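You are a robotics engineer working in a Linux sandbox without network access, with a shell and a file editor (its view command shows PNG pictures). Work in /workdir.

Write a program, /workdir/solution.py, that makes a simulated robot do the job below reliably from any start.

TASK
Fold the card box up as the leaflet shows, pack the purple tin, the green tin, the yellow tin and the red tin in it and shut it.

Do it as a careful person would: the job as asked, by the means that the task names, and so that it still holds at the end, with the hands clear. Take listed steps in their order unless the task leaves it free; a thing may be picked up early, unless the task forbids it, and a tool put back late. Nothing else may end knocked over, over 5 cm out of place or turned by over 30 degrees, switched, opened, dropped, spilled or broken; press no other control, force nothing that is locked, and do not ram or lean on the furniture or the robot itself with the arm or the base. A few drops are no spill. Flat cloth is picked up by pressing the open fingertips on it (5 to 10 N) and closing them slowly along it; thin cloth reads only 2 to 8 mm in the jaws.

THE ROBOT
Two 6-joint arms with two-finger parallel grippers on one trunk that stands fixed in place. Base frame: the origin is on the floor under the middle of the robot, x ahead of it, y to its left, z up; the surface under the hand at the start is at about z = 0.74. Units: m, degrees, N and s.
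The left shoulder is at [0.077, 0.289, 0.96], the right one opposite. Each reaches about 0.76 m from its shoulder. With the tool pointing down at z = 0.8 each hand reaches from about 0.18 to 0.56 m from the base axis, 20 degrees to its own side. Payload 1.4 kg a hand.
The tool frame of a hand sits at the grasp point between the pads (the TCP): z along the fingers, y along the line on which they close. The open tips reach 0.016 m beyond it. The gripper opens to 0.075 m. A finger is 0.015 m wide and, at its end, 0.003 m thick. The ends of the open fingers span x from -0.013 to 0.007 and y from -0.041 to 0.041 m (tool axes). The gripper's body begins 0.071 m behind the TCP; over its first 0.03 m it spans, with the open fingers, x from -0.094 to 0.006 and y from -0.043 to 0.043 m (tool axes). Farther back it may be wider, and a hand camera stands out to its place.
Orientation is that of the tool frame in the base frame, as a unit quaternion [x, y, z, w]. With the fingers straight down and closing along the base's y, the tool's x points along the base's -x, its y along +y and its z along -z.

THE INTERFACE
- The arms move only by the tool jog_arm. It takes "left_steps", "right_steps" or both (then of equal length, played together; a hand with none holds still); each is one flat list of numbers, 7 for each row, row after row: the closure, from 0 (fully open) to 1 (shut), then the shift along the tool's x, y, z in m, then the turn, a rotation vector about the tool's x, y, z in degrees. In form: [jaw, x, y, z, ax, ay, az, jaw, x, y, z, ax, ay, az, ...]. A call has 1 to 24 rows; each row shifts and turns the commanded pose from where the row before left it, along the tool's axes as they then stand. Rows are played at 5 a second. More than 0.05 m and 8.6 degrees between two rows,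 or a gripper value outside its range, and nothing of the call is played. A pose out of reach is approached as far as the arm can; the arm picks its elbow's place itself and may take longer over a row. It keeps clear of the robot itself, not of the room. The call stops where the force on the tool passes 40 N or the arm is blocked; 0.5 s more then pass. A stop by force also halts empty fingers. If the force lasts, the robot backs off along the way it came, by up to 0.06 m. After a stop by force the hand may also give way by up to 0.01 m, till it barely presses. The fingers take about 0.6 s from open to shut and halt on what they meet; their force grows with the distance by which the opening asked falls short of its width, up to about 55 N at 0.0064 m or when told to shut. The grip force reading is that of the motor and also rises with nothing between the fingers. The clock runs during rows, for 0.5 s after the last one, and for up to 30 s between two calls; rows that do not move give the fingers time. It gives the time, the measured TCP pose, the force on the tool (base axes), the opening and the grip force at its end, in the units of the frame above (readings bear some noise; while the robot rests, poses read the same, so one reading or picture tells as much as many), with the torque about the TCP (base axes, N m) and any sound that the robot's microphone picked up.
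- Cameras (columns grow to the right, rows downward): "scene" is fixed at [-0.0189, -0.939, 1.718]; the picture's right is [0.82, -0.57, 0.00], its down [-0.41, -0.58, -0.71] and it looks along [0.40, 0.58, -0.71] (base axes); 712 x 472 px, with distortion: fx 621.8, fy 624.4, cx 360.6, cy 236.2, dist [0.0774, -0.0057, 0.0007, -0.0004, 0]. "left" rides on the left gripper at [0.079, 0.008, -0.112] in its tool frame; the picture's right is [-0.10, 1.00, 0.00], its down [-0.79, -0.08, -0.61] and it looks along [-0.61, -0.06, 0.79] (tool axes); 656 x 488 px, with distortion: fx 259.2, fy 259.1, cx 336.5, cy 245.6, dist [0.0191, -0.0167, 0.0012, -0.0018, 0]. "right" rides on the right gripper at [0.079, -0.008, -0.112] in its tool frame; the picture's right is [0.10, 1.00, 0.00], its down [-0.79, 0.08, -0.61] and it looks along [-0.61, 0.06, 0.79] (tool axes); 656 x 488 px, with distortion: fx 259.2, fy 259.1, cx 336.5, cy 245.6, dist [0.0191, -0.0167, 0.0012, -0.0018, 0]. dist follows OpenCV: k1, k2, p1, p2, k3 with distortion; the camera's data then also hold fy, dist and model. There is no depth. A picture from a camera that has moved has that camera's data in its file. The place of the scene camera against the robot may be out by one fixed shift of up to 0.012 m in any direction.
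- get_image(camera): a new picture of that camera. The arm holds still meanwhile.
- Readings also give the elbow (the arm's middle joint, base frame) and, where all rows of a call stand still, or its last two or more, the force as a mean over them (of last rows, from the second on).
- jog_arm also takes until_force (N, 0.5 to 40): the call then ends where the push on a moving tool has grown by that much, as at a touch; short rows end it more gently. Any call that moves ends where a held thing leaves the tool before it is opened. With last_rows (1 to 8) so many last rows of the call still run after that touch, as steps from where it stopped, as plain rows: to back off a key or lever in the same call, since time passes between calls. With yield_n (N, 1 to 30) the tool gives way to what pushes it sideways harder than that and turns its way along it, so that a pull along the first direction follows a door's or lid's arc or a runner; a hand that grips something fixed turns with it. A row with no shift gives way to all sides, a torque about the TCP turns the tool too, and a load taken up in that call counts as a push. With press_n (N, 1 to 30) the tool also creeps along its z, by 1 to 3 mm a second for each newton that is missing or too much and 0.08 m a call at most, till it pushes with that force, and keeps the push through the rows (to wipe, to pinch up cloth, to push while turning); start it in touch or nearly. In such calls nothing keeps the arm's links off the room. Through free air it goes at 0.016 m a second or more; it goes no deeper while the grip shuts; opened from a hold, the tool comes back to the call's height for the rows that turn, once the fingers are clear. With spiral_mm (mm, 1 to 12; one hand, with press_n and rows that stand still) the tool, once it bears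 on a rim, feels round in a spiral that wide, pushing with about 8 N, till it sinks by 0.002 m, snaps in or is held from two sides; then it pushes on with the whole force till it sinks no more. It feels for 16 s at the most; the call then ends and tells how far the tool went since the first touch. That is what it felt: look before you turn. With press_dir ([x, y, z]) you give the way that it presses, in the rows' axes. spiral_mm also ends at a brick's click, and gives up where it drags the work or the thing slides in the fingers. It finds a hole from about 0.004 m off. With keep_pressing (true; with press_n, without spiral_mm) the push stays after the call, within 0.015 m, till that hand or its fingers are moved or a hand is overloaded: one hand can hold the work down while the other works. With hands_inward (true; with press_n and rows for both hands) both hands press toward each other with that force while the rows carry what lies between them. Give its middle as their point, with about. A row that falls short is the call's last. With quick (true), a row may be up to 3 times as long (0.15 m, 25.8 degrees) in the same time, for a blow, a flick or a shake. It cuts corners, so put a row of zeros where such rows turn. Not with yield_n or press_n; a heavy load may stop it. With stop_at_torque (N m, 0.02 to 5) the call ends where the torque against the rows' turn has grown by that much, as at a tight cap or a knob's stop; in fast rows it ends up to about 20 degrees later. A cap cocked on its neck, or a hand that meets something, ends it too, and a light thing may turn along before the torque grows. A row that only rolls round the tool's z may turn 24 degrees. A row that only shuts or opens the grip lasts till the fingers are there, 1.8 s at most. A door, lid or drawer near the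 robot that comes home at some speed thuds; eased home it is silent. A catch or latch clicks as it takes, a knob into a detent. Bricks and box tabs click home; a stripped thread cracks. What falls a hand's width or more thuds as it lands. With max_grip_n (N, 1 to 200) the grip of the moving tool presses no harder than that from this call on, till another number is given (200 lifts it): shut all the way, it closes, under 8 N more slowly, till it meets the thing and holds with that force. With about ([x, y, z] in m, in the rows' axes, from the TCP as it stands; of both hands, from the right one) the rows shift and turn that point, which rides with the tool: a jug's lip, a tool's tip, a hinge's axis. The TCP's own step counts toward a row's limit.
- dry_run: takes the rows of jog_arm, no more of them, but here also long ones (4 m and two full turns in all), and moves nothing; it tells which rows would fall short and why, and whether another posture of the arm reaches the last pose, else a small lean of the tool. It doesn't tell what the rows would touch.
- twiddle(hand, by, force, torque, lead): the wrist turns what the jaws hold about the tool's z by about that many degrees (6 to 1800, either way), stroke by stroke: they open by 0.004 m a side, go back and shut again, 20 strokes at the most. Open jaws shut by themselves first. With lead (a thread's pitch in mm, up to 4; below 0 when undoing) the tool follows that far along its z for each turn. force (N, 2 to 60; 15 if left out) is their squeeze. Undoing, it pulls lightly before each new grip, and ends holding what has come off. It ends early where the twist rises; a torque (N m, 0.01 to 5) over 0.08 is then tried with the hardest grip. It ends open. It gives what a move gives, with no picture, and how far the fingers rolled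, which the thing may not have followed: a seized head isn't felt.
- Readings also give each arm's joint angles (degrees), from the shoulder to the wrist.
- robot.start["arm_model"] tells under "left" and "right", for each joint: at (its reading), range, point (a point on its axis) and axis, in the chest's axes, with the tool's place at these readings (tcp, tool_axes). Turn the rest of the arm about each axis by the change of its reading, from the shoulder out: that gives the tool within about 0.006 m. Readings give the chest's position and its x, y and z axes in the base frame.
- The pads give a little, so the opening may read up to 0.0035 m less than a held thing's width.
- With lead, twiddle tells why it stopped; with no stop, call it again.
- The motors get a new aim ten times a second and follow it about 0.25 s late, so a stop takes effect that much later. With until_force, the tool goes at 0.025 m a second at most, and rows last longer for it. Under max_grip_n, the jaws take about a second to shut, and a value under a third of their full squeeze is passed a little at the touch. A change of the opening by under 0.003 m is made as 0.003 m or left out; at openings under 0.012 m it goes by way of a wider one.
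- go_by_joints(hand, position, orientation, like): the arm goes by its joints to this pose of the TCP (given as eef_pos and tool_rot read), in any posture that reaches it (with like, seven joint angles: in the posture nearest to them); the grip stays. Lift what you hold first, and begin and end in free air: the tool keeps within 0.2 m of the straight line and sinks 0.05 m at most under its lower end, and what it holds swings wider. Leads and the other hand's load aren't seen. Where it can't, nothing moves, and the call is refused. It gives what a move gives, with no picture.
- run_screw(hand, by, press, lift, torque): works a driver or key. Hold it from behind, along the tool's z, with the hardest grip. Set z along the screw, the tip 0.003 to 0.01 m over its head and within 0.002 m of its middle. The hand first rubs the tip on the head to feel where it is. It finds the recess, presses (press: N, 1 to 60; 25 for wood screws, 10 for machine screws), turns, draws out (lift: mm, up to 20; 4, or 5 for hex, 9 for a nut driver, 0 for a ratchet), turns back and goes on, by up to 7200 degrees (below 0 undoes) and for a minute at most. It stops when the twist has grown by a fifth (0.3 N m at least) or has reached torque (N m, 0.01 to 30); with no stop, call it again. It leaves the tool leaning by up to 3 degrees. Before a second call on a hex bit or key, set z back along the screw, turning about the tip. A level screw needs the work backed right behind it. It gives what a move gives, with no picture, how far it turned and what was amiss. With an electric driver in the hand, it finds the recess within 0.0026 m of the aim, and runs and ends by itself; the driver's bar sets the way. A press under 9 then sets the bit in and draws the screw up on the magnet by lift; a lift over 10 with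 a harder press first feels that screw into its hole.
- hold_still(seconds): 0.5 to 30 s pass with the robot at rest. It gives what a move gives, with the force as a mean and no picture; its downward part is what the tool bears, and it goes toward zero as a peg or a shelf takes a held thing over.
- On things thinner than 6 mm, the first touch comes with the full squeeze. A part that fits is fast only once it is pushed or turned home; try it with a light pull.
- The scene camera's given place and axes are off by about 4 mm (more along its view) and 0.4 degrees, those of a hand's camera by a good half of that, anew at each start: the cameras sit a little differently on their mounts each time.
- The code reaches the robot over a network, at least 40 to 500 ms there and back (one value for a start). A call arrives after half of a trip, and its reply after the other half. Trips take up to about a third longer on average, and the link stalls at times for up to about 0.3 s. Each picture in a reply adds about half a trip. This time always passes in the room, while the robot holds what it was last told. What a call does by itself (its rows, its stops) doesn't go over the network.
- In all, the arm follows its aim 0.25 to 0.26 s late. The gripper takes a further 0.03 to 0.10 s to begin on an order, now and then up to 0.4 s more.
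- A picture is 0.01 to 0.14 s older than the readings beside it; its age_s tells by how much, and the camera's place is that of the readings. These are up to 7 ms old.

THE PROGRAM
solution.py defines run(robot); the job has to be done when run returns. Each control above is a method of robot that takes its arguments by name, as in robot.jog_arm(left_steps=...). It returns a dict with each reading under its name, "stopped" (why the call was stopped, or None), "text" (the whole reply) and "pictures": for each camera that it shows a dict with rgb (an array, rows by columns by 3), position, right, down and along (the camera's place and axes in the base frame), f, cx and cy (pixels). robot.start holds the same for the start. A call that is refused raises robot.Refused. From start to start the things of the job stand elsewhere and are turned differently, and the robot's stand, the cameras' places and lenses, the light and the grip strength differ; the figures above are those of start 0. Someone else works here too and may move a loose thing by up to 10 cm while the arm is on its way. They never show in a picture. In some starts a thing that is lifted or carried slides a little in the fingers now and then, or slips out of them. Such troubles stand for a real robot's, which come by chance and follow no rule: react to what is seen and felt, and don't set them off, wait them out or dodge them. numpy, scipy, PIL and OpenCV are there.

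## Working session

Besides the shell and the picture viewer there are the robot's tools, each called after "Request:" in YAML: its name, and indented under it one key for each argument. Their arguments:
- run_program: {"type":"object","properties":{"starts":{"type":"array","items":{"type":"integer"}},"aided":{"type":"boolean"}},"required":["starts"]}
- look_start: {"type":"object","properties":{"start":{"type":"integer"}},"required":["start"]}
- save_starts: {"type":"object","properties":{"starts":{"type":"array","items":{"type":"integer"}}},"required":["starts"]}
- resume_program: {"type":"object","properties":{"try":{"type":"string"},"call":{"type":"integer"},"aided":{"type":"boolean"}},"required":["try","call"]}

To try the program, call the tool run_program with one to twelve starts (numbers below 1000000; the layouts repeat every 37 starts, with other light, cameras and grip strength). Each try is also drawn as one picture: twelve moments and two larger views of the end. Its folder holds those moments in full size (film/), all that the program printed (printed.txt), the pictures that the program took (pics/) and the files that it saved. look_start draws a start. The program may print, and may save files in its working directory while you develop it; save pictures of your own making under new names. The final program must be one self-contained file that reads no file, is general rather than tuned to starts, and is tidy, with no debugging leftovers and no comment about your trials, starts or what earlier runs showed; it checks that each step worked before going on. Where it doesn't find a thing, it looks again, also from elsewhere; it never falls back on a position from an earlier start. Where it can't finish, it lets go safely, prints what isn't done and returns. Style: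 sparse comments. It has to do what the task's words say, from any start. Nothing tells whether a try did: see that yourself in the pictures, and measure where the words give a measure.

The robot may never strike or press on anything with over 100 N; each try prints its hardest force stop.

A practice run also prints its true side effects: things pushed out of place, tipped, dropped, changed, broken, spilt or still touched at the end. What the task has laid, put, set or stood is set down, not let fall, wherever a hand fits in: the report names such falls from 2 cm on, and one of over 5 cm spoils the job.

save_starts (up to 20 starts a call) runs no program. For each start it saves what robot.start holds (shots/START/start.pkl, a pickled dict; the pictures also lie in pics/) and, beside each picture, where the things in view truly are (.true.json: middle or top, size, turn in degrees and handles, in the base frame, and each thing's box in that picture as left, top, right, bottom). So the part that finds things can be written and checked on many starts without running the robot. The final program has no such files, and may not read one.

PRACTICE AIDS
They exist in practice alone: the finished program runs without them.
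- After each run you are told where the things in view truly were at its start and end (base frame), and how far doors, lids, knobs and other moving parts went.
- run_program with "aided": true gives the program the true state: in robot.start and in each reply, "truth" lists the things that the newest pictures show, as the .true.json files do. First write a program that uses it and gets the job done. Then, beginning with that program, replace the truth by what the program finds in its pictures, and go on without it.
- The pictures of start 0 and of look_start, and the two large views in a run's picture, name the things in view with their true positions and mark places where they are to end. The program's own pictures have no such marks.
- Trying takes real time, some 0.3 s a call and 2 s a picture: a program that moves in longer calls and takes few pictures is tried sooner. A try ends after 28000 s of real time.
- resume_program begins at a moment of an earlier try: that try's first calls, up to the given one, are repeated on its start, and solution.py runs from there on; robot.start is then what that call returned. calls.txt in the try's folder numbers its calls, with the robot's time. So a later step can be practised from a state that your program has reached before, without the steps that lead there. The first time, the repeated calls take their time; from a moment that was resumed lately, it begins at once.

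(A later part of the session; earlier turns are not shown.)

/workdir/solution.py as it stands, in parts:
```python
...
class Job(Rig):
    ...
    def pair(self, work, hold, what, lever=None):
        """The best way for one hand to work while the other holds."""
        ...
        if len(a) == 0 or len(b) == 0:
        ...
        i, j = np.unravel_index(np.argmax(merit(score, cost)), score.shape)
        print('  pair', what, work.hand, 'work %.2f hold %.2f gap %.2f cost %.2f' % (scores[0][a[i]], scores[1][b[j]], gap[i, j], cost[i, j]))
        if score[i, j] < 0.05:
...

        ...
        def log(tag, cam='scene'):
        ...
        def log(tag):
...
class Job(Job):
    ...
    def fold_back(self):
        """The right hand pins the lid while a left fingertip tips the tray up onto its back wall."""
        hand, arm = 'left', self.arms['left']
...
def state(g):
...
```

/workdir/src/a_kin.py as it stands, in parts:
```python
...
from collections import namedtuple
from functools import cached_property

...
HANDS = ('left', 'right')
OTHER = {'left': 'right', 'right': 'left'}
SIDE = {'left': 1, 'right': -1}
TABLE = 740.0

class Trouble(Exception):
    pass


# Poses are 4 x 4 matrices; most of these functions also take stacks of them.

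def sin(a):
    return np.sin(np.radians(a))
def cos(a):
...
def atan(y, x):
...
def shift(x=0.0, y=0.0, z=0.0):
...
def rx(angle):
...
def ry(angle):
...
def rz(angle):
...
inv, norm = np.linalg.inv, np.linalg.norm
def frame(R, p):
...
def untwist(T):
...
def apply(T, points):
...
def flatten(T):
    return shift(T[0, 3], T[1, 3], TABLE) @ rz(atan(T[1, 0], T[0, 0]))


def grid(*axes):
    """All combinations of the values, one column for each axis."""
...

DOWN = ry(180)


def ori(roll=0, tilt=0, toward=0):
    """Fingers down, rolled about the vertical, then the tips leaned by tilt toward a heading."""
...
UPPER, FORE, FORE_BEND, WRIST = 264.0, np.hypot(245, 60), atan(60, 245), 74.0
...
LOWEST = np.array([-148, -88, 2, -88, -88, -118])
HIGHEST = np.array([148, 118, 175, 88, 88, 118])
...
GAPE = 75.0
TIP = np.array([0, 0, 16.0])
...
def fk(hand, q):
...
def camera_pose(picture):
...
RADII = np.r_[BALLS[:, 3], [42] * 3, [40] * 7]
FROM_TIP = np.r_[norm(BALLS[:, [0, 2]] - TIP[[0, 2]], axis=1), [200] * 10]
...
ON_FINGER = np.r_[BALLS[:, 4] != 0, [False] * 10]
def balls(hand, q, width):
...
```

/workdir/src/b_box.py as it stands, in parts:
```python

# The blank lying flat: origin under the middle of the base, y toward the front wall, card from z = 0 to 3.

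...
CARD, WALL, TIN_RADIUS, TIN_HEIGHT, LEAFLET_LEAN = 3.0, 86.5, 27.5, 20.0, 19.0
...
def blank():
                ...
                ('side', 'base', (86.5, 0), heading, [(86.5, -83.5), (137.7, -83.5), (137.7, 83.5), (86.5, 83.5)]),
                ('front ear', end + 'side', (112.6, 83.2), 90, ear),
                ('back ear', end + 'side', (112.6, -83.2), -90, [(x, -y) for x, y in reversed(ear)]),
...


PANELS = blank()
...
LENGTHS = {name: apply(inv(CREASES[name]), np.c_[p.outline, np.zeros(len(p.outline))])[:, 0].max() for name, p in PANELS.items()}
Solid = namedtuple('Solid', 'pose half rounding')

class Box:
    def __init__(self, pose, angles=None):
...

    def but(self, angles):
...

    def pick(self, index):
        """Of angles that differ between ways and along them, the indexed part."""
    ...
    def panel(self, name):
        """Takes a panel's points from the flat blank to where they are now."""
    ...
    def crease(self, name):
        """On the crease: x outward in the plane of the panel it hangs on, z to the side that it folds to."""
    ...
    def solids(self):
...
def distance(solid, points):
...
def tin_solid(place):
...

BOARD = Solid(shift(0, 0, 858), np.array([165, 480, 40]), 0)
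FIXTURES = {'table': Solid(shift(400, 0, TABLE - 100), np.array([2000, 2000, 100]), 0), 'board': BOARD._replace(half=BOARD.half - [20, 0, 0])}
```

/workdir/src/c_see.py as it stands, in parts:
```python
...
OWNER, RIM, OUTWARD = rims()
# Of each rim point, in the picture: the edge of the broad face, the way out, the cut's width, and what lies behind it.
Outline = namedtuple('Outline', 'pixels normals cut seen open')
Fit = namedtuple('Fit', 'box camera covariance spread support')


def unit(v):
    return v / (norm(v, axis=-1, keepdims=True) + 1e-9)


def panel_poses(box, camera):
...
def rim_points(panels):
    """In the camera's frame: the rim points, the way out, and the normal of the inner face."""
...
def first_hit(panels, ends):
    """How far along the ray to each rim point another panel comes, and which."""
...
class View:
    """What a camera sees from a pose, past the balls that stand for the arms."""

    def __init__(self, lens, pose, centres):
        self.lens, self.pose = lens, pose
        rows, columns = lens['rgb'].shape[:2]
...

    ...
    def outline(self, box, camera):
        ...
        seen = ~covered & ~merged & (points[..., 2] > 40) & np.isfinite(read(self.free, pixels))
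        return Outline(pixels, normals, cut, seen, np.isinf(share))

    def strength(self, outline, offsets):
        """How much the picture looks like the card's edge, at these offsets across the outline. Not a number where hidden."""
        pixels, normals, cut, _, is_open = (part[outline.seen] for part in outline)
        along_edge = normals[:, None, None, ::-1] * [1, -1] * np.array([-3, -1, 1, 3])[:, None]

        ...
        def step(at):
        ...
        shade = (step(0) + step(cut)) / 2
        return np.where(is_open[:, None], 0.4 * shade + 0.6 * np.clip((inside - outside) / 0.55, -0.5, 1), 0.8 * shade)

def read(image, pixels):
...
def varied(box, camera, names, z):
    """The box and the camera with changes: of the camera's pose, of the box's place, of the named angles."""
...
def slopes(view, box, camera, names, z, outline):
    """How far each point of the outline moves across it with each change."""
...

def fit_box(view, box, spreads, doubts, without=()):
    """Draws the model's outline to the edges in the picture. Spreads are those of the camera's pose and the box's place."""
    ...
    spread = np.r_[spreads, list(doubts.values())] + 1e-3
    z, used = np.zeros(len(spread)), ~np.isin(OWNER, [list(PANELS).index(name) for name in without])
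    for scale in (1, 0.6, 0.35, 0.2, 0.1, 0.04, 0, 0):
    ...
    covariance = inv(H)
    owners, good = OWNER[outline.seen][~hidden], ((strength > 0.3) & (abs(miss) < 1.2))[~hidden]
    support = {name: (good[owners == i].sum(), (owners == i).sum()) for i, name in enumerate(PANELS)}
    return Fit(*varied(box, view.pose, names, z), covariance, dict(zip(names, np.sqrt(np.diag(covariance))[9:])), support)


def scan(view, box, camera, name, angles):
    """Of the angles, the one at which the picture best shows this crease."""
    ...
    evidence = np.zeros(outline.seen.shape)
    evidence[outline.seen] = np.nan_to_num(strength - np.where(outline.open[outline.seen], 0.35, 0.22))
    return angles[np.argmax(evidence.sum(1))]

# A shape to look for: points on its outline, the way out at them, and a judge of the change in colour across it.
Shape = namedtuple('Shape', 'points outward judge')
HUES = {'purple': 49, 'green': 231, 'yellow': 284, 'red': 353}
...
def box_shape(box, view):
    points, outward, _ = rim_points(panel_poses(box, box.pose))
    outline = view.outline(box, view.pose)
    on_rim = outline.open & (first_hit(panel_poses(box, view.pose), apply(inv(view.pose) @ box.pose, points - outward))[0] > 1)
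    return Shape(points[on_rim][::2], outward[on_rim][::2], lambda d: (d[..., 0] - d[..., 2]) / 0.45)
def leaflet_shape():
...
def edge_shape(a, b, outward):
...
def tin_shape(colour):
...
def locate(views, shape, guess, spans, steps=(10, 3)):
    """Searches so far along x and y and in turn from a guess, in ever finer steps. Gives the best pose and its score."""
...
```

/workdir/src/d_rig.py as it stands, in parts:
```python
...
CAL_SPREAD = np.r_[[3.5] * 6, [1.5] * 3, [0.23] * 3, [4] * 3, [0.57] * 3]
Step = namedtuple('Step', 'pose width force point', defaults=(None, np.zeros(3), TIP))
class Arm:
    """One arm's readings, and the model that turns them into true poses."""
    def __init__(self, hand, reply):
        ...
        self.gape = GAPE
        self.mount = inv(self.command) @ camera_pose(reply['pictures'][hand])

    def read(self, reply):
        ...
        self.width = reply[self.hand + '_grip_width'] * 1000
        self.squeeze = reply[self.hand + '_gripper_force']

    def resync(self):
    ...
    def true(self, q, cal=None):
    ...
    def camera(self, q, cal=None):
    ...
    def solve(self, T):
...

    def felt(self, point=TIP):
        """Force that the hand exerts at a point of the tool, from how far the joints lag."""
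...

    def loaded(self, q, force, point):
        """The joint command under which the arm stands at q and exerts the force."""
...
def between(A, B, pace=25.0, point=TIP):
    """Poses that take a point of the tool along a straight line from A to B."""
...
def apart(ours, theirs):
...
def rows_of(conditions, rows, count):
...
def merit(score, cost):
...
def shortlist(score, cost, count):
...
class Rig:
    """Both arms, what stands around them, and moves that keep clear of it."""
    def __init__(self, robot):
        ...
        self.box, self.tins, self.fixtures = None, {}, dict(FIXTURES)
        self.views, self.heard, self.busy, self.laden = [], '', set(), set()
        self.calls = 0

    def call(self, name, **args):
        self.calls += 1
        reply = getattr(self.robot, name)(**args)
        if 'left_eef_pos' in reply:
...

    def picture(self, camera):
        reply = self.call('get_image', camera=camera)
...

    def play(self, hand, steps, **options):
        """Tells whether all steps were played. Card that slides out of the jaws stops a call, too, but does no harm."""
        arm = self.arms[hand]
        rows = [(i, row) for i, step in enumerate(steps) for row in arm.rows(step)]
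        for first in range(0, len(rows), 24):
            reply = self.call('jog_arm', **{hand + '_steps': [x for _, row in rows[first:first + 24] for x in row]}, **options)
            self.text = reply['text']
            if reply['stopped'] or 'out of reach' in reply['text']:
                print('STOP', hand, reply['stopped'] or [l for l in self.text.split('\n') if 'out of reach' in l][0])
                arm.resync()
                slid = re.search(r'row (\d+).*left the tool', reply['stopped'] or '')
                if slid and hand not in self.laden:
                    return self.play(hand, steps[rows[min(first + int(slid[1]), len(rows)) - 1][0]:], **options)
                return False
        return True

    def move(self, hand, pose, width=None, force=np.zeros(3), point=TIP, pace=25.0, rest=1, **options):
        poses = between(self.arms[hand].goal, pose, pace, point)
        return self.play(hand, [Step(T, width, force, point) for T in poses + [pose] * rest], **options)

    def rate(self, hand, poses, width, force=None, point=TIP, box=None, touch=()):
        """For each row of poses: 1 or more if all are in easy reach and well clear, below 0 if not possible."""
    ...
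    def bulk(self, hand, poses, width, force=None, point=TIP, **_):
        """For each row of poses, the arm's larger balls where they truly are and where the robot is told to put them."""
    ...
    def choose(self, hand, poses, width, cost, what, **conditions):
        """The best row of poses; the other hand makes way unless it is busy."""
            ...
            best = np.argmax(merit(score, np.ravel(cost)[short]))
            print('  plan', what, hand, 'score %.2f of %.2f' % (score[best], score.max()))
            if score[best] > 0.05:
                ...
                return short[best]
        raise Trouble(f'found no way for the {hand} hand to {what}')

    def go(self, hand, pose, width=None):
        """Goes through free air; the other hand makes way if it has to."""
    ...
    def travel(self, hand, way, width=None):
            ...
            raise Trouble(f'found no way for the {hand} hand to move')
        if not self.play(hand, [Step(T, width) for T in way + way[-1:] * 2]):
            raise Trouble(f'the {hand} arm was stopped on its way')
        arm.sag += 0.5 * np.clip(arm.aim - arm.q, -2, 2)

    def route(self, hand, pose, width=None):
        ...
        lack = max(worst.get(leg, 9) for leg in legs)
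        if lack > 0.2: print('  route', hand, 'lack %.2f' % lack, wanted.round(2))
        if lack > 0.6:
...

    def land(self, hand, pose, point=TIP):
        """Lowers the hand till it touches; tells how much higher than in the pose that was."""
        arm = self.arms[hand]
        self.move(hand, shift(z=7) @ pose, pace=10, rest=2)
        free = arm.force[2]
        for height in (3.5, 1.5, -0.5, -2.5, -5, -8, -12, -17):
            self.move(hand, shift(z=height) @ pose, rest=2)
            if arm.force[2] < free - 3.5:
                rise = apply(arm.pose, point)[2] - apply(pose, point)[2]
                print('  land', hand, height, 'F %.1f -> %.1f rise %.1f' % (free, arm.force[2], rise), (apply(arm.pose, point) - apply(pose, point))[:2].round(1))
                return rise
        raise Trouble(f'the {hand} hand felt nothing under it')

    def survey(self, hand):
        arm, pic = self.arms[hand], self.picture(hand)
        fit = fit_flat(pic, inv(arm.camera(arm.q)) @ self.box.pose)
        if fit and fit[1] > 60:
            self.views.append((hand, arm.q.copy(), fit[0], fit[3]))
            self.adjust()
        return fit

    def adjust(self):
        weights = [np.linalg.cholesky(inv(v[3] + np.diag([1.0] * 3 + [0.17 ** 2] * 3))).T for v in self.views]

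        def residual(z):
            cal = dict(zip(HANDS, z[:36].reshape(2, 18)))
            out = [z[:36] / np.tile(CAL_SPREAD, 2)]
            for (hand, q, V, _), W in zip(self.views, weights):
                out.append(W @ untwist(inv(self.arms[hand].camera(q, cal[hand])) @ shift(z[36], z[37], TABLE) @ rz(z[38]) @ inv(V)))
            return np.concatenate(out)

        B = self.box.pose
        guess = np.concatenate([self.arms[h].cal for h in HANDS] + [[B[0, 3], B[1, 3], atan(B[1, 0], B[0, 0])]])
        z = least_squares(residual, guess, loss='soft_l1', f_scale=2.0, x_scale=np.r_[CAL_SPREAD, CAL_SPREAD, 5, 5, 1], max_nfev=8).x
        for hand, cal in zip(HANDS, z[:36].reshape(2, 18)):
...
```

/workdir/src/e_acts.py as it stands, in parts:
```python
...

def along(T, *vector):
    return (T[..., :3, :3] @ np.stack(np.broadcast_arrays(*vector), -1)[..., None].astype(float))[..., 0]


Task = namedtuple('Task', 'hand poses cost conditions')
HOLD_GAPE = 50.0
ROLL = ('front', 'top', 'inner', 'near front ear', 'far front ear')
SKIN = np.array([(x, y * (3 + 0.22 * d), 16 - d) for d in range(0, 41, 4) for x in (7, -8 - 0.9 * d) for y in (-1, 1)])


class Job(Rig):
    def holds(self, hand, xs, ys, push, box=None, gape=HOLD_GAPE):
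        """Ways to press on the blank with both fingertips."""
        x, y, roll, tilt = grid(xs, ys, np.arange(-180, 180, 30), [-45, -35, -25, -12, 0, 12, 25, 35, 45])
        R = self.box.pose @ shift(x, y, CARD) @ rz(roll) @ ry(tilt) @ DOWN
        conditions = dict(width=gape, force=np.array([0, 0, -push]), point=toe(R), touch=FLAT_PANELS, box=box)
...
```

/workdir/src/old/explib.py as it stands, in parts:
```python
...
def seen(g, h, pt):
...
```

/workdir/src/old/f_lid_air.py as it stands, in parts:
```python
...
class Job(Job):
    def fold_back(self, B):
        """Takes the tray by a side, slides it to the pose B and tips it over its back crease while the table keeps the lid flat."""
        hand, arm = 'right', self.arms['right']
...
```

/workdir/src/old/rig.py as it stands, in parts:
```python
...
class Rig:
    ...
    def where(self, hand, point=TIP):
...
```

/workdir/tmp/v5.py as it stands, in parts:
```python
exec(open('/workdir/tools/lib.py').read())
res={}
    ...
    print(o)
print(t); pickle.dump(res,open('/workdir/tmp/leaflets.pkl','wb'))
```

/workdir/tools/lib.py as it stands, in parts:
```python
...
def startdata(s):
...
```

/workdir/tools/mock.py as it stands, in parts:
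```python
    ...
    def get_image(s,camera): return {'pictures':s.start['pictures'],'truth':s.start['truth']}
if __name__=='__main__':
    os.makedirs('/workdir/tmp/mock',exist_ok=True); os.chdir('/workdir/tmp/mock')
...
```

```bash
cd /workdir && mkdir -p src/old/v2 && cp src/*.py src/old/v2/ && git init -q 2>/dev/null; python3 - <<'E'
s=open('src/d_rig.py').read()
s=s[:s.index("    def land(self")]+'''    def land(self, hand, pose, point=TIP):
        """Lowers the hand till it touches; tells how much higher than in the pose that was."""
        arm = self.arms[hand]
        self.move(hand, shift(z=7) @ pose, pace=7, rest=2)
        free = arm.force[2]
        for height in (3.5, 1.5, -0.5, -2.5, -5, -8, -12):
            self.move(hand, shift(z=height) @ pose, rest=2)
            if arm.force[2] < free - 3.5:
                print('  land', hand, height, 'F %.1f -> %.1f' % (free, arm.force[2]), (apply(arm.pose, point) - apply(pose, point)).round(1))  #d
                return apply(arm.pose, point)[2] - apply(pose, point)[2]
        raise Trouble(f'the {hand} hand felt nothing under it')

    def follow(self, hand, steps):
        """Plays the steps two at a time, pushing harder or less as the soft wrist lags or leads."""
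        arm, bias = self.arms[hand], np.zeros(3)
        for k in range(0, len(steps), 2):
            part = [step._replace(force=step.force + bias) for step in steps[k:k + 2]]
            self.play(hand, part + part[-1:])
            lag = apply(part[-1].pose, part[-1].point) - apply(arm.pose, part[-1].point)
            bias = np.clip(bias + 0.15 * lag, -5, 5)
            self.trace(hand, k, part[-1], lag)  #d
            if norm(lag) > 20:
                raise Trouble(f'the {hand} hand is held up')

    def withdraw(self):
        """Takes both hands off whatever they touch."""
        for hand in sorted(HANDS, key=lambda hand: hand in self.busy):
            arm = self.arms[hand]
            self.busy.discard(hand)
            with suppress(Trouble):
                self.play(hand, [Step(arm.pose, arm.width + 12)] * 3, max_grip_n=200)
                ways = shift(z=np.array([40, 40, 20, 0])) @ arm.pose @ shift(z=np.array([-20, 0, -30, -45]))
                self.move(hand, ways[np.argmax(np.minimum(self.rate(hand, ways[:, None], arm.gape), 0.5))], pace=12)
'''
a=s.index("    def picture(self"); b=s.index("    def move(self")
s=s[:a]+'''    def play(self, hand, steps, **options):
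        """Card that slides out of the jaws stops a call, too, but does no harm."""
        arm = self.arms[hand]
        rows = [(i, row) for i, step in enumerate(steps) for row in arm.rows(step)]
        for first in range(0, len(rows), 24):
            reply = self.call('jog_arm', **{hand + '_steps': [x for _, row in rows[first:first + 24] for x in row]}, **options)
            if reply['stopped'] or 'out of reach' in reply['text']:
                print('STOP', hand, reply['stopped'] or [l for l in reply['text'].split('\\n') if 'out of reach' in l][0])  #d
                arm.resync()
                slid = re.search(r'row (\\d+).*left the tool', reply['stopped'] or '')
                if slid and hand not in self.laden:
                    return self.play(hand, steps[rows[min(first + int(slid[1]), len(rows)) - 1][0]:], **options)
                raise Trouble(f'the {hand} arm was stopped')

'''+s[b:]
s=s.replace("        return self.play(hand, [Step(T, width, force, point) for T in poses + [pose] * rest], **options)","        self.play(hand, [Step(T, width, force, point) for T in poses + [pose] * rest], **options)")
s=s.replace('''        if not self.play(hand, [Step(T, width) for T in way + way[-1:] * 2]):
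            raise Trouble(f'the {hand} arm was stopped on its way')
''','''        self.play(hand, [Step(T, width) for T in way + way[-1:] * 2])
''')
s=s.replace("        self.views, self.heard, self.busy, self.laden = [], '', set(), set()\n        self.calls = 0\n","        self.heard, self.busy, self.laden = '', set(), set()\n")
s=s.replace("        self.calls += 1\n","")
s=s.replace("'score %.2f of %.2f' % (score[best], score.max()))","'score %.2f of %.2f' % (score[best], score.max()))  #d")
s=s.replace("wanted.round(2))","wanted.round(2))  #d")
a=s.index("    def felt(self"); b=s.index("    def loaded(self")
s=s[:a]+s[b:]
s=s.replace("        self.mount = inv(self.command) @ camera_pose(reply['pictures'][hand])","        self.lens = reply['pictures'][hand]\n        self.mount = inv(self.command) @ camera_pose(self.lens)")
s=s.replace("        self.squeeze = reply[self.hand + '_gripper_force']\n","        self.squeeze = reply[self.hand + '_gripper_force']  #d\n")
s=s.replace("    def hold_none","")
open('src/d_rig.py','w').write(s)

s=open('src/a_kin.py').read()
s=s.replace("from functools import","from contextlib import suppress\nfrom functools import")
s=s.replace("DOWN = ry(180)\n",'''def along(T, *vector):
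    return (T[..., :3, :3] @ np.stack(np.broadcast_arrays(*vector), -1)[..., None].astype(float))[..., 0]


def placed(R, point):
    """Poses turned as R that have this point of the tool at R's origin."""
    return R @ shift(*np.moveaxis(-np.asarray(point, float), -1, 0))


def yaw_of(T):
    return atan(T[..., 1, 0], T[..., 0, 0])


DOWN = ry(180)
''').replace("rz(atan(T[1, 0], T[0, 0]))","rz(yaw_of(T))")
open('src/a_kin.py','w').write(s)

s=open('src/b_box.py').read()
s=s.replace("BOARD = Solid(",'''def leaflet_solid(foot):
    return Solid(foot @ ry(LEAFLET_LEAN) @ shift(40, 0, 140), np.array([40, 230, 141]), 0)


def wall_solid(y):
    """Keeps the arm from what stands beyond the table's right end."""
    return Solid(shift(370, y - 200, 1000), np.array([600, 200, 500]), 0)


BOARD = Solid(''')
open('src/b_box.py','w').write(s)

s=open('src/c_see.py').read()
s=s.replace('''    def __init__(self, lens, pose, centres):
        self.lens, self.pose = lens, pose''','''    def __init__(self, lens, pose, centres, top=None):
        self.lens, self.pose, self.top = lens, pose, top''')
s=s.replace('''        return Outline(pixels, normals, cut, seen, np.isinf(share))''','''        on_table = np.isinf(share)
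        if self.top is not None:
            rays = (points + 5 * out) @ camera[:3, :3].T
            spots = camera[:2, 3] + rays[..., :2] * (TABLE - camera[2, 3]) / np.minimum(rays[..., 2:], -1e-3)
            on_table &= ((spots > self.top[0]) & (spots < self.top[1])).all(-1)
        return Outline(pixels, normals, cut, seen, on_table)''')
s=s.replace("normals cut seen open","normals cut seen on_table").replace("_, is_open =","_, on_table =").replace("np.where(is_open[","np.where(on_table[").replace("outline.open","outline.on_table")
s=s.replace("    z, used = np.zeros(len(spread)), ~np.isin(OWNER, [list(PANELS).index(name) for name in without])","    z, used = np.zeros(len(spread)), ~moved_by(without)")
s=s.replace("def unit(v):",'''def moved_by(names):
    """The rim points of these panels and of all that hang on them."""
    def moved(name):
        return name is not None and (name in names or moved(PANELS[name].parent))

    return np.array([moved(name) for name in PANELS])[OWNER]


def unit(v):''')
a=s.index("def scan("); b=s.index("# A shape to look")
s=s[:a]+'''def scan(view, box, camera, angles, without):
    """Of rows of angles for some creases, those that the picture bears out best."""
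    outline = view.outline(box.but(angles), camera)
    outline = outline._replace(seen=outline.seen & ~moved_by(without))
    strength = view.strength(outline, np.array([[-1.2, 0, 1.2]])).max(1)
    evidence = np.zeros(outline.seen.shape)
    evidence[outline.seen] = np.nan_to_num(strength - np.where(outline.on_table[outline.seen], 0.35, 0.22))
    best = np.argmax(evidence.sum(1))
    return {name: row[best] for name, row in angles.items()}


'''+s[b:]
s=s.replace('''    owners, good = OWNER[outline.seen][~hidden], ((strength > 0.3) & (abs(miss) < 1.2))[~hidden]
    support = {name: (good[owners == i].sum(), (owners == i).sum()) for i, name in enumerate(PANELS)}
    return Fit(*varied(box, view.pose, names, z), covariance, dict(zip(names, np.sqrt(np.diag(covariance))[9:])), support)''',
'''    seen, matched = np.zeros((2, len(RIM)), bool)
    seen[outline.seen], matched[outline.seen] = ~hidden, (strength > 0.3) & (abs(miss) < 1.2)
    return Fit(*varied(box, view.pose, names, z), covariance, seen, matched)''')
s=s.replace("'box camera covariance spread support'","'box camera covariance seen matched'")
s=s.replace('''def fit_box(''','''def sound(fit, least, points=slice(None)):
    return fit is not None and fit.matched[points].sum() >= max(least, 0.5 * fit.seen[points].sum())


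def fit_box(''')
s=s.replace("    outline = view.outline(box, view.pose)\n    on_rim = outline.on_table & (first_hit(panel_poses(box, view.pose), apply(inv(view.pose) @ box.pose, points - outward))[0] > 1)",
"    panels, V = panel_poses(box, view.pose), inv(view.pose) @ box.pose\n    on_rim = np.isinf(first_hit(panels, apply(V, points + 4 * outward))[0]) & (first_hit(panels, apply(V, points - outward))[0] > 1)")
open('src/c_see.py','w').write(s)
E
cat > src/e_eyes.py <<'E'


# The way, in the tool's axes, in which the camera has a clear view past the fingers.
GAZE = np.array([-0.235, 0, 0.972])
RAW_CAMERA, CAMERA, PLACE = [10] * 3 + [2.5] * 3, [2] * 3 + [0.5] * 3, [5, 5, 2]


class Lookout(Rig):
    """Finds the things, calibrates the arms on the flat blank and keeps track of the box."""

    def __init__(self, robot):
        super().__init__(robot)
        self.sightings, self.top = [], None

    def view(self, hand, q=None, lens=None):
        arm, other = self.arms[hand], self.arms[OTHER[hand]]
        q = arm.links if q is None else q
        return View(lens or arm.lens, arm.camera(q), np.vstack([arm.balls(q, arm.width), other.balls(other.links, other.width)]), self.top)

    def picture(self, hand):
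        return self.view(hand, lens=self.call('get_image', camera=hand)['pictures'][hand])

    def sights(self, hand, targets, distances):
        """Joint angles in easy reach at which the hand's camera has one of the targets in plain view."""
        arm = self.arms[hand]
        index, roll, tilt, toward, far = (a[:, 0] for a in grid(range(len(targets)), range(-180, 180, 30), [12, 30, 45], range(0, 360, 45), distances))
        poses = placed(shift(*np.array(targets)[index].T) @ ori(roll, tilt, toward), arm.mount[:3, 3] + far[:, None] * GAZE)
        score = self.rate(hand, poses[:, None], GAPE)
        return arm.solve(poses[(score > 0.9) & (apply(poses, TIP)[:, 2] > TABLE + 45)])[0]

    def find_blank(self):
        guess = shift(390, -100, TABLE)
        for attempt in range(4):
            views = {hand: self.picture(hand) for hand in HANDS}
            places = [locate([view], box_shape(Box(guess), view), guess, (200, 260, 45), (15, 5))[0] for view in views.values()]
            fits = [fit_box(view, Box(place), RAW_CAMERA + [0] * 3, {}) for view, place in zip(views.values(), places)]
            best = np.argmax([fit.matched.sum() * sound(fit, 1) if fit else 0 for fit in fits])
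            if sound(fits[best], 85):
                self.box = Box(places[best])
                for hand in (HANDS[best], HANDS[1 - best]):
                    self.calibrate(hand, views[hand].lens)
                return
            for hand, arm in self.arms.items():
                self.move(hand, shift(z=20) @ arm.goal @ rz(20 * (-1) ** attempt * (attempt + 1) * SIDE[hand]))
        raise Trouble('found no flat box')

    def survey(self):
        """Looks at the blank in postures as unlike as may be, and then for what stands around it."""
        x, y = self.box.pose[:2, 3]
        self.fixtures.update(leaflet=leaflet_solid(shift(x + 130, y, TABLE)), wall=wall_solid(min(y - 350, -450)))
        for hand in ('right', 'left'):
            arm, taken = self.arms[hand], len(self.sightings)
            targets = apply(self.box.pose, [(0, y + 70 * SIDE[hand], 0) for y in (-70, 30)])
            options = self.sights(hand, targets, [230, 310])
            tried = [arm.q]
            while len(self.sightings) < taken + 7 and len(tried) < 12:
                q = options[np.argmax(cdist(options * [2, 2, 2, 1, 1, 0.6], np.multiply(tried, [2, 2, 2, 1, 1, 0.6])).min(1))]
                tried.append(q)
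                view = self.view(hand, q)
                if view.outline(self.box, view.pose).seen.sum() < 85:
                    continue
                self.go(hand, arm.true(q))
                self.calibrate(hand, self.picture(hand).lens)
            if len(self.sightings) < taken + 4:
                raise Trouble(f'the {hand} camera lost the flat box')
        views = [View(lens, self.arms[hand].camera(q), self.arms[hand].balls(q, GAPE)) for hand, q, _, _, lens in self.sightings]
        foot = self.seek('leaflet', views, leaflet_shape(), shift(x + 200, y, TABLE), (120, 180, 12), (10, 3))
        self.fixtures['leaflet'] = leaflet_solid(foot)
        middle = shift(*foot[:3, 3])
        left, right = (self.seek("table's end", views, edge_shape([-150, 0, 0], [150, 0, 0], [0, s, 0]), middle @ shift(-150, 370 * s), (0, 200, 0))[1, 3] for s in (1, -1))
        near, score = locate(views, edge_shape([0, -300, 0], [0, 300, 0], [-1, 0, 0]), middle @ shift(-370), (100, 0, 0))
        self.top = np.array([(near[0, 3] if score > 0.3 else x - 130, right), (foot[0, 3], left)])
        self.fixtures['wall'] = wall_solid(right - 20)
        for colour in HUES:
            self.find_tin(colour, views)

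    def calibrate(self, hand, lens):
        arm = self.arms[hand]
        view = self.view(hand, lens=lens)
        fit = fit_box(view, self.box, RAW_CAMERA + [0] * 3, {})
        if not sound(fit, 70):
            place = locate([view], box_shape(self.box, view), self.box.pose, (130, 130, 30))[0]
            fit = fit_box(view, Box(place), RAW_CAMERA + [0] * 3, {})
            if not sound(fit, 70):
                return
            if norm((place - self.box.pose)[:2, 3]) > 25:
                self.box, self.sightings = Box(place), []
        weight = np.linalg.cholesky(inv(fit.covariance[:6, :6] + np.diag([1.0] * 3 + [0.17 ** 2] * 3))).T
        self.sightings.append((hand, arm.q.copy(), inv(fit.camera) @ fit.box.pose, weight, lens))

        def residual(z):
            cal, place = dict(zip(HANDS, z[:36].reshape(2, 18))), shift(z[36], z[37], TABLE) @ rz(z[38])
            misses = [W @ untwist(V @ inv(place) @ self.arms[h].camera(q, cal[h])) for h, q, V, W, _ in self.sightings]
            return np.concatenate([z[:36] / np.tile(CAL_SPREAD, 2)] + misses)

        guess = np.concatenate([self.arms[h].cal for h in HANDS] + [self.box.pose[:2, 3], [yaw_of(self.box.pose)]])
        z = least_squares(residual, guess, loss='soft_l1', f_scale=2.0, x_scale=np.r_[CAL_SPREAD, CAL_SPREAD, 5, 5, 1], max_nfev=8).x
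        print('  cal', hand, fit.matched.sum(), fit.seen.sum(), untwist(inv(view.pose) @ fit.camera).round(1), 'rms %.2f' % residual(z)[36:].std())  #d
        for h, cal in zip(HANDS, z[:36].reshape(2, 18)):
            self.arms[h].cal = cal
        self.box.pose = shift(z[36], z[37], TABLE) @ rz(z[38])

    def seek(self, what, views, shape, guess, spans, steps=(10, 3)):
        """Finds a thing in the pictures at hand, or else in new ones from elsewhere."""
        views = list(views)
        for attempt in range(5):
            pose, score = locate(views, shape, guess, spans, steps) if views else (guess, 0)
            print('  seek', what, pose[:2, 3].round(), '%.2f' % score)  #d
            if score > 0.35 or attempt == 4:
                break
            target = guess[:3, 3] + np.r_[spans[:2], 0] * [(0, 0.6, 0), (-0.3, 0, 0), (0, -0.6, 0), (0.4, 0.6, 0)][attempt]
            hand = 'left' if target[1] > -80 else 'right'
            options = self.sights(hand, [target], [260, 340, 420])
            if len(options):
                self.go(hand, self.arms[hand].true(options[np.argmin(norm(options - self.arms[hand].q, axis=1))]), GAPE)
                views.append(self.picture(hand))
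        if score <= 0.35:
            raise Trouble('found no ' + what)
        return pose

    def find_tin(self, colour, views=()):
        self.tins.pop(colour, None)
        spans = np.r_[(self.top[1] - self.top[0]) / 2 + [30, 0], 0]
        self.tins[colour] = self.seek(colour + ' tin', views, tin_shape(colour), shift(*self.top.mean(0) + [30, 0], TABLE), spans, (7, 2.5))[:3, 3]

    def doubts(self, loose=()):
        return {name: 6 if name in loose else 2.5 for name, angle in self.box.angles.items() if angle or name in loose}

    def accept(self, fit):
        self.box = Box(fit.box.pose, {name: max(float(angle), 0) for name, angle in fit.box.angles.items()})

    def look(self, hand):
        """Looks at the box from where the hand is about to work. Gives the move that sets planned poses right."""
        view = self.picture(hand)
        fit = fit_box(view, self.box, CAMERA + PLACE, self.doubts())
        self.record('look', hand, view, fit)  #d
        if not sound(fit, 15):
            if fit and fit.matched.sum() < 0.3 * fit.seen.sum() > 12:
                raise Trouble('the box is not where it was')
            return np.eye(4)
        error = view.pose @ inv(fit.camera) @ fit.box.pose @ inv(self.box.pose)
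        tip = apply(self.arms[hand].pose, TIP) - [0, 0, 25]
        self.accept(fit)
        return placed(shift(*apply(error, tip)) @ rz(yaw_of(error)), tip)

    def vantage(self, names, tried):
        """The hand and posture from which these creases and the box's place would be measured best."""
        wanted = moved_by(names) if names else moved_by(['base'])
        target = rim_points(panel_poses(self.box, np.eye(4)))[0][wanted].mean(0)
        target += 0.25 * (self.box.pose[:3, 3] - target)
        doubts, rated = self.doubts(names) | {name: 30 for name in names}, []
        spread = np.r_[CAMERA, PLACE, list(doubts.values())]
        for hand, arm in self.arms.items():
            options = self.sights(hand, [target], [210, 280])
            for q in np.random.default_rng(len(tried)).permutation(options)[:22]:
                view = self.view(hand, q)
                outline = view.outline(self.box, view.pose)
                J = slopes(view, self.box, view.pose, list(doubts), np.zeros(len(spread)), outline)
                weight = np.where(outline.on_table[outline.seen], 0.3, 0.07)
                left = np.sqrt(np.diag(inv(J.T @ (J * weight[:, None]) + np.diag(spread ** -2.0))))
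                cost = sum(left[9 + list(doubts).index(name)] for name in names) / max(len(names), 1) + left[6:9].sum() / 3
                cost += 12 / (1 + np.sum(outline.seen & wanted)) + norm(q - arm.q) / 250
                rated.append((cost + 5 * sum(norm(view.pose[:3, 3] - eye) < 100 for eye in tried), hand, q))
        if not rated:
            raise Trouble('found no place to look from')
        return min(rated, key=lambda option: option[0])[1:]

    def inspect(self, *scans):
        """Measures the box's place and some creases. Each scan gives rows of angles that these might have."""
        names, tried = [name for angles in scans for name in angles], []
        for _ in range(4):
            hand, q = self.vantage(names, tried)
            self.go(hand, self.arms[hand].true(q))
            view = self.picture(hand)
            tried.append(view.pose[:3, 3])
            fit = self.measure(view, scans)
            self.record('inspect', hand, view, fit, scans)  #d
            if sound(fit, 30) and all(sound(fit, 6, moved_by(angles)) for angles in scans):
                return self.accept(fit)
        raise Trouble('could not make out the box')

    def measure(self, view, scans):
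        names = [name for angles in scans for name in angles]
        steady = {name: doubt for name, doubt in self.doubts().items() if name not in names}
        fit = fit_box(view, self.box, CAMERA + PLACE, steady, names)
        if not sound(fit, 20):
            place = locate([view], box_shape(self.box, view), self.box.pose, (130, 130, 30))[0]
            fit = fit_box(view, Box(place, self.box.angles), CAMERA + PLACE, steady, names)
            if not sound(fit, 20):
                return None
        box = fit.box
        for i, angles in enumerate(scans):
            box = box.but(scan(view, box, fit.camera, angles, [name for later in scans[i + 1:] for name in later]))
        return fit_box(view, box, CAMERA + PLACE, self.doubts(names))
E
rm -f src/e_acts.py src/f_lid.py src/x_exp.py
```

```text
(no output)
```

```bash
cd /workdir && python3 - <<'E'
s=open('src/e_eyes.py').read()
s=s.replace("self.sightings, self.top = [], None","self.sightings, self.places, self.top = [], [], None")
s=s.replace("""                self.box = Box(places[best])
""","""                self.box, self.places = Box(places[best]), [places[best]]
""")
s=s.replace("""                self.box, self.sightings = Box(place), []
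""","""                self.box = Box(place)
                self.places.append(place)
""")
a=s.index("        self.sightings.append("); b=s.index("    def seek(")
s=s[:a]+'''        self.sightings.append(Sighting(hand, arm.q.copy(), inv(fit.camera) @ fit.box.pose, weight, len(self.places) - 1, lens))

        def unpack(z):
            return dict(zip(HANDS, z[:36].reshape(2, 18))), np.array(self.places) @ shift(z[36::3], z[37::3]) @ rz(z[38::3])

        def residual(z):
            cal, places = unpack(z)
            misses = [s.weight @ untwist(s.box @ inv(places[s.place]) @ self.arms[s.hand].camera(s.q, cal[s.hand])) for s in self.sightings]
            return np.concatenate([z[:36] / np.tile(CAL_SPREAD, 2)] + misses)

        guess = np.concatenate([self.arms[h].cal for h in HANDS] + [np.zeros(3 * len(self.places))])
        z = least_squares(residual, guess, loss='soft_l1', f_scale=2.0, x_scale=np.r_[CAL_SPREAD, CAL_SPREAD, [5, 5, 1] * len(self.places)], max_nfev=8).x
        print('  cal', hand, fit.matched.sum(), fit.seen.sum(), untwist(inv(view.pose) @ fit.camera).round(1), 'rms %.2f' % residual(z)[36:].std())  #d
        cal, places = unpack(z)
        self.box.pose, self.places = places[-1], list(places)
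        for arm in self.arms.values():
            arm.cal = cal[arm.hand]

'''+s[b:]
s=s.replace("views = [View(lens, self.arms[hand].camera(q), self.arms[hand].balls(q, GAPE)) for hand, q, _, _, lens in self.sightings]",
"views = [View(s.lens, self.arms[s.hand].camera(s.q), self.arms[s.hand].balls(s.q, GAPE)) for s in self.sightings]")
s=s.replace("\n\n\nclass Lookout","\nSighting = namedtuple('Sighting', 'hand q box weight place lens')\n\n\nclass Lookout")
open('src/e_eyes.py','w').write(s)
E
cat > src/f_acts.py <<'E'


def toe(R):
    """The lowest point of the shut fingertips, in the tool's frame."""
    return np.stack(np.broadcast_arrays(-0.5 + 7.5 * np.clip(-R[..., 2, 0] / 0.09, -1, 1), 0, 16), -1)


def table_of(rows, stage):
    """The columns of a table, read between its rows."""
    return [np.interp(stage, np.arange(len(rows)), column) for column in np.transpose(rows)]


Task = namedtuple('Task', 'hand poses cost conditions')
HOLD_GAPE = 50.0
FLAT_PANELS = ('base', 'front', 'top', 'inner', 'back', 'lid')
ROLL = ('front', 'top', 'inner', 'near front ear', 'far front ear')
# The front wall's three angles; then the tool's tilt, its opening, the fingertip's overlap and its push inward and up.
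ROLLING = np.array([(0, 2, 8, 35, 0, 12, 0, -1), (0, 2, 8, 35, 0, 12, 2, -1), (1, 6, 17, 35, 0, 24, 5, -1), (15, 12, 28, 35, 0, 22, 3, 0),
                    (42, 14, 29, 35, 30, 13, 2, 0.5), (72, 12, 24, 38, 50, 9, 2, -1), (88, 16, 28, 38, 60, 8, 2.5, -2),
                    (87, 26, 54, 34, 60, 9, 0.5, -4), (85, 26, 88, 24, 48, 14, -1, -4), (88, 32, 114, 10, 30, 14, -1, -3),
                    (90, 45, 120, 2, 16, 16, 0, -2), (90, 58, 118, 0, 15, 10, 0, 0)], float)
# The back wall's and the lid's angles; the fingertip's place along the lid, its distance from it and its push.
SHUTTING = np.array([(0, 0, 205, 42, 0), (0, 0, 160, 34, 0), (50, 3, 135, 12, 0.5), (68, 6, 115, 2, 1), (84, 10, 100, 1, 1.5),
                     (90, 28, 100, 1, 2), (90, 47, 100, 0, 2), (90, 63, 105, 0, 2), (90, 72, 105, 0, 4), (90, 84, 105, 0, 5), (90, 91, 105, 0, 8)], float)


class Hands(Lookout):
    """The single folds and moves, each planned for the box as it now lies."""

    def ground(self, name):
        """As the crease's frame, but on the underside of the card."""
        return self.box.crease(name) @ shift(z=-CARD / 2)

    def holds(self, hand, xs, ys, push, box=None):
        """Ways to press on the blank with both fingertips."""
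        x, y, roll, tilt = grid(xs, ys, np.arange(-180, 180, 30), [-45, -35, -25, -12, 0, 12, 25, 35, 45])
        R = self.box.pose @ shift(x, y, CARD) @ rz(roll) @ ry(tilt) @ DOWN
        conditions = dict(width=HOLD_GAPE, force=np.array([0, 0, -push]), point=toe(R), touch=FLAT_PANELS, box=box)
        return Task(hand, placed(R, toe(R)), abs(tilt) / 150, conditions)

    def pair(self, work, hold, what, lever=None):
        """The best way for one hand to work while the other holds."""
        scores = [self.rate(task.hand, task.poses, **task.conditions) for task in (work, hold)]
        a, b = shortlist(scores[0], work.cost, 24), shortlist(scores[1], hold.cost, 400)
        if len(a) == 0 or len(b) == 0:
            raise Unreachable(f'found no way for the {(hold if len(a) else work).hand} hand to {what}')
        gap = apart(*(self.bulk(task.hand, task.poses[rows], **rows_of(task.conditions, rows, len(task.poses))) for task, rows in ((work, a), (hold, b))))
        score = np.minimum(gap, np.minimum.outer(scores[0][a], scores[1][b]))
        cost = work.cost[a] + hold.cost[b].T + (lever(a, b) if lever else 0)
        i, j = np.unravel_index(np.argmax(merit(score, cost)), score.shape)
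        self.planned(what, score[i, j], cost[i, j], 'work %.2f hold %.2f gap %.2f' % (scores[0][a[i]], scores[1][b[j]], gap[i, j]))  #d
        if score[i, j] < 0.05:
            raise Unreachable(f'found no room for both hands to {what}')
        return a[i], hold.poses[b[j], 0]

    def approach(self, hand, pose, width):
        self.go(hand, pose, width)
        return self.look(hand)

    def hold(self, hand, pose, push, side=np.zeros(3), height=25):
        arm, point = self.arms[hand], toe(pose)
        self.go(hand, shift(z=height) @ pose, HOLD_GAPE)
        self.land(hand, pose, point)
        self.busy.add(hand)
        pose = shift(*(apply(arm.pose, point) - apply(pose, point))) @ pose
        force = np.array([0, 0, -0.7 * push])
        for share in (0, 1):
            self.play(hand, [Step(pose, None, force + share * side, point)] * 3)
            force[2] -= np.clip(push + arm.force[2], -10, 10)
        print('  hold', hand, apply(inv(self.box.pose) @ arm.pose, point).round(), 'tilt %.0f' % np.degrees(np.arccos(-pose[2, 2])), arm.force.round())  #d

    def let_go(self, hand, rise=30):
        arm = self.arms[hand]
        self.busy.discard(hand)
        self.play(hand, [Step(arm.goal)] + [Step(T) for T in between(arm.goal, shift(z=rise) @ arm.goal)])

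    def pry(self, name, length, touch, spots):
        """Starts a flat flap off the table: one fingertip presses behind the crease, the other pad turns the edge up."""
        hand, G = 'left' if name == 'top' else 'right', self.ground(name)
        arm = self.arms[hand]
        v, facing, cant, most = grid(spots, [-1, 1], [-25, -12, 0, 12, 25], [17, 22, 27, 32])
        lean = np.linspace(0, 1, 3) * (most + 3) - 3
        R = G @ shift(length - 69, v, CARD) @ ry(-lean) @ rx(cant) @ rz(90 * facing) @ DOWN
        heel = toe(R[:, :1]) + facing[..., None] * [0, 40, 0]
        i = self.choose(hand, placed(R, heel), GAPE, abs(cant) / 60 + (32 - most) / 30 + abs(v) / 500, 'start the ' + name, touch=touch,
                        force=along(G, -np.array([0, 5, 5]), 0, -28), point=heel)
        v, facing, cant, most, corner = v[i, 0], facing[i, 0], cant[i, 0], most[i, 0], heel[i, 0] * [1, 0, 1]
        print('  v', v, 'facing', facing, 'cant', cant, 'most', most)  #d

        def inner(width):
            return corner + [0, facing * (width / 2 + 2.5), 0]

        def at(u, z, lean, point):
            return placed(G @ shift(u, v, z) @ ry(-lean) @ rx(cant) @ rz(90 * facing) @ DOWN, point)

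        def bear(leans, width, gape, **options):
            self.play(hand, [Step(at(u, CARD, lean, inner(width)), gape, along(G, *force), inner(width)) for lean in leans], **options)

        outer = corner - [0, facing * GAPE / 2, 0]
        G = self.approach(hand, at(length + 8, 30, -3.5, outer), GAPE) @ G
        G = shift(z=self.land(hand, at(length + 8, 0, -3.5, outer), outer)) @ G
        u, v = apply(inv(G) @ arm.pose, inner(GAPE))[:2]
        force = np.array([0, 0, -20.0])
        for _ in range(2):
            bear([-2.8] * 3, GAPE, GAPE)
            force[2] -= np.clip(31 + arm.force[2], -10, 10)
        bear([-2.8] * 5, GAPE - 6, 0, max_grip_n=11)
        widths = [arm.width]  #d
        # Each new limit makes the jaws take up their slack.
        for n, lean in enumerate(np.arange(2, most + 1, 5)):
            force[0] = -np.clip(lean + 1, 0, 5)
            force[2] -= 0.5 * np.clip(31 + arm.force[2], -6, 6)
            bear([lean - 3.3, lean - 1.6, lean, lean], arm.width, 0, max_grip_n=9.5 + n % 2 * 0.5)
            widths.append(arm.width)  #d
            if arm.width < 35:
                break
        print('  u %.1f' % u, np.round(widths), self.state('scene'))  #d
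        u, t = apply(inv(G) @ arm.pose, inner(arm.width))[0], np.linspace(0, 1, 9)[1:]
        easing = zip(lean * (1 - t) + 8 * t, np.interp(t, (0, 0.5), (arm.width, GAPE)), 0.7 * force * np.c_[(1 - t) ** 2, 0 * t, 1 - t * t])
        steps = [Step(at(u, CARD, lean, inner(width)), width, along(G, *push), inner(width)) for lean, width, push in easing]
        self.play(hand, steps + [Step(at(u, 30, 8, inner(GAPE)))] * 2, max_grip_n=200)

    def sweep(self, name, most):
        """The right hand sweeps a started flap over while the left one pins the panel that it hangs on."""
        hand, length, parent, G = 'right', LENGTHS[name], PANELS[name].parent, self.ground(name)
        rest, high, s = self.box.angles[name], 0.6 * length, np.sign(PANELS[name].hinge[0])

        def face(angle, r=length):
            return np.array([r * cos(angle) + 1.5 * sin(angle), 1.5 + r * sin(angle) - 1.5 * cos(angle)])

        # The fingertip's distance from the crease and its height; its push inward and down.
        low = np.clip(face(rest)[1] - 16, 2, high)
        under = face(rest)[1] - low
        way = [(face(rest)[0] + 12, low, 0, 0)] + [(face(rest)[0] + 1, low, push, 0) for push in (1, 3, 4.5)]
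        way += [(*(face(a) + [2, -under]), 5, 0) for a in np.arange(rest + 6, 75, 6) if face(a)[1] - under < high]
        way += [(u, high, 5, 0) for u in np.arange(way[-1][0] - 7, -0.05 * length, -7)]
        way += [(*face(a, min(0.74 * length, high / sin(a))), 5.5 * sin(a), -6 * cos(a)) for a in np.linspace(106, most, 2 + int((most - 106) / 10))]
        way = np.array(way)
        back = [(u, z, 0.4 * push, 0) for u, z, push, _ in way[:3:-1] if u < 8] + [(15, high + 3, 0, 0), (25, 45, 0, 0), (25, 70, 0, 0)]
        spots = s * np.array([-50, -30, -10]) if parent == 'base' else s * np.array([-25, -5, 15, 30]) if s else [-30, 0, 30]
        v, facing, lean, cant, wide = grid(spots, [-1, 1], [-15, -8, -3, 3, 10], [-35, -20, -10, 0, 10, 20, 35], [0, 1])
        R = ry(-lean) @ rx(cant) @ rz(90 * facing) @ DOWN

        def steps(rows, i=slice(None)):
            u, z, push, down = np.transpose(rows)
            gape = wide[i] * np.interp(u, (-30, 0, 35), (14, 35, GAPE))
            nose = toe(G @ R[i]) + (facing[i] * np.where(wide[i], -gape / 2, 3))[..., None] * [0, 1, 0]
            return placed(G @ shift(u, v[i], z) @ R[i], nose), gape, along(G, -push, 0, -down), nose

        poses, gape, force, nose = steps(way[[0, 3, np.argmin(abs(way[:, 0] - 8)), -1]])
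        conditions = dict(width=gape, force=force, point=nose, touch=family(name) + (parent,), box=self.box.but({name: np.array([rest, rest, 80, most])}))
        cost = (cant / 40) ** 2 + (lean + 15) / 60 - 0.15 * wide + 9 * wide * (low - GAPE * sin(lean) < 6)
        if parent == 'base':
            hold = self.holds(OTHER[hand], s * np.array([-30, -10, 10]), [-10, 15, 40, 60], 25)
        else:
            hold = self.holds(OTHER[hand], [-25, 0, 25], [-200, -180, -160], 25)
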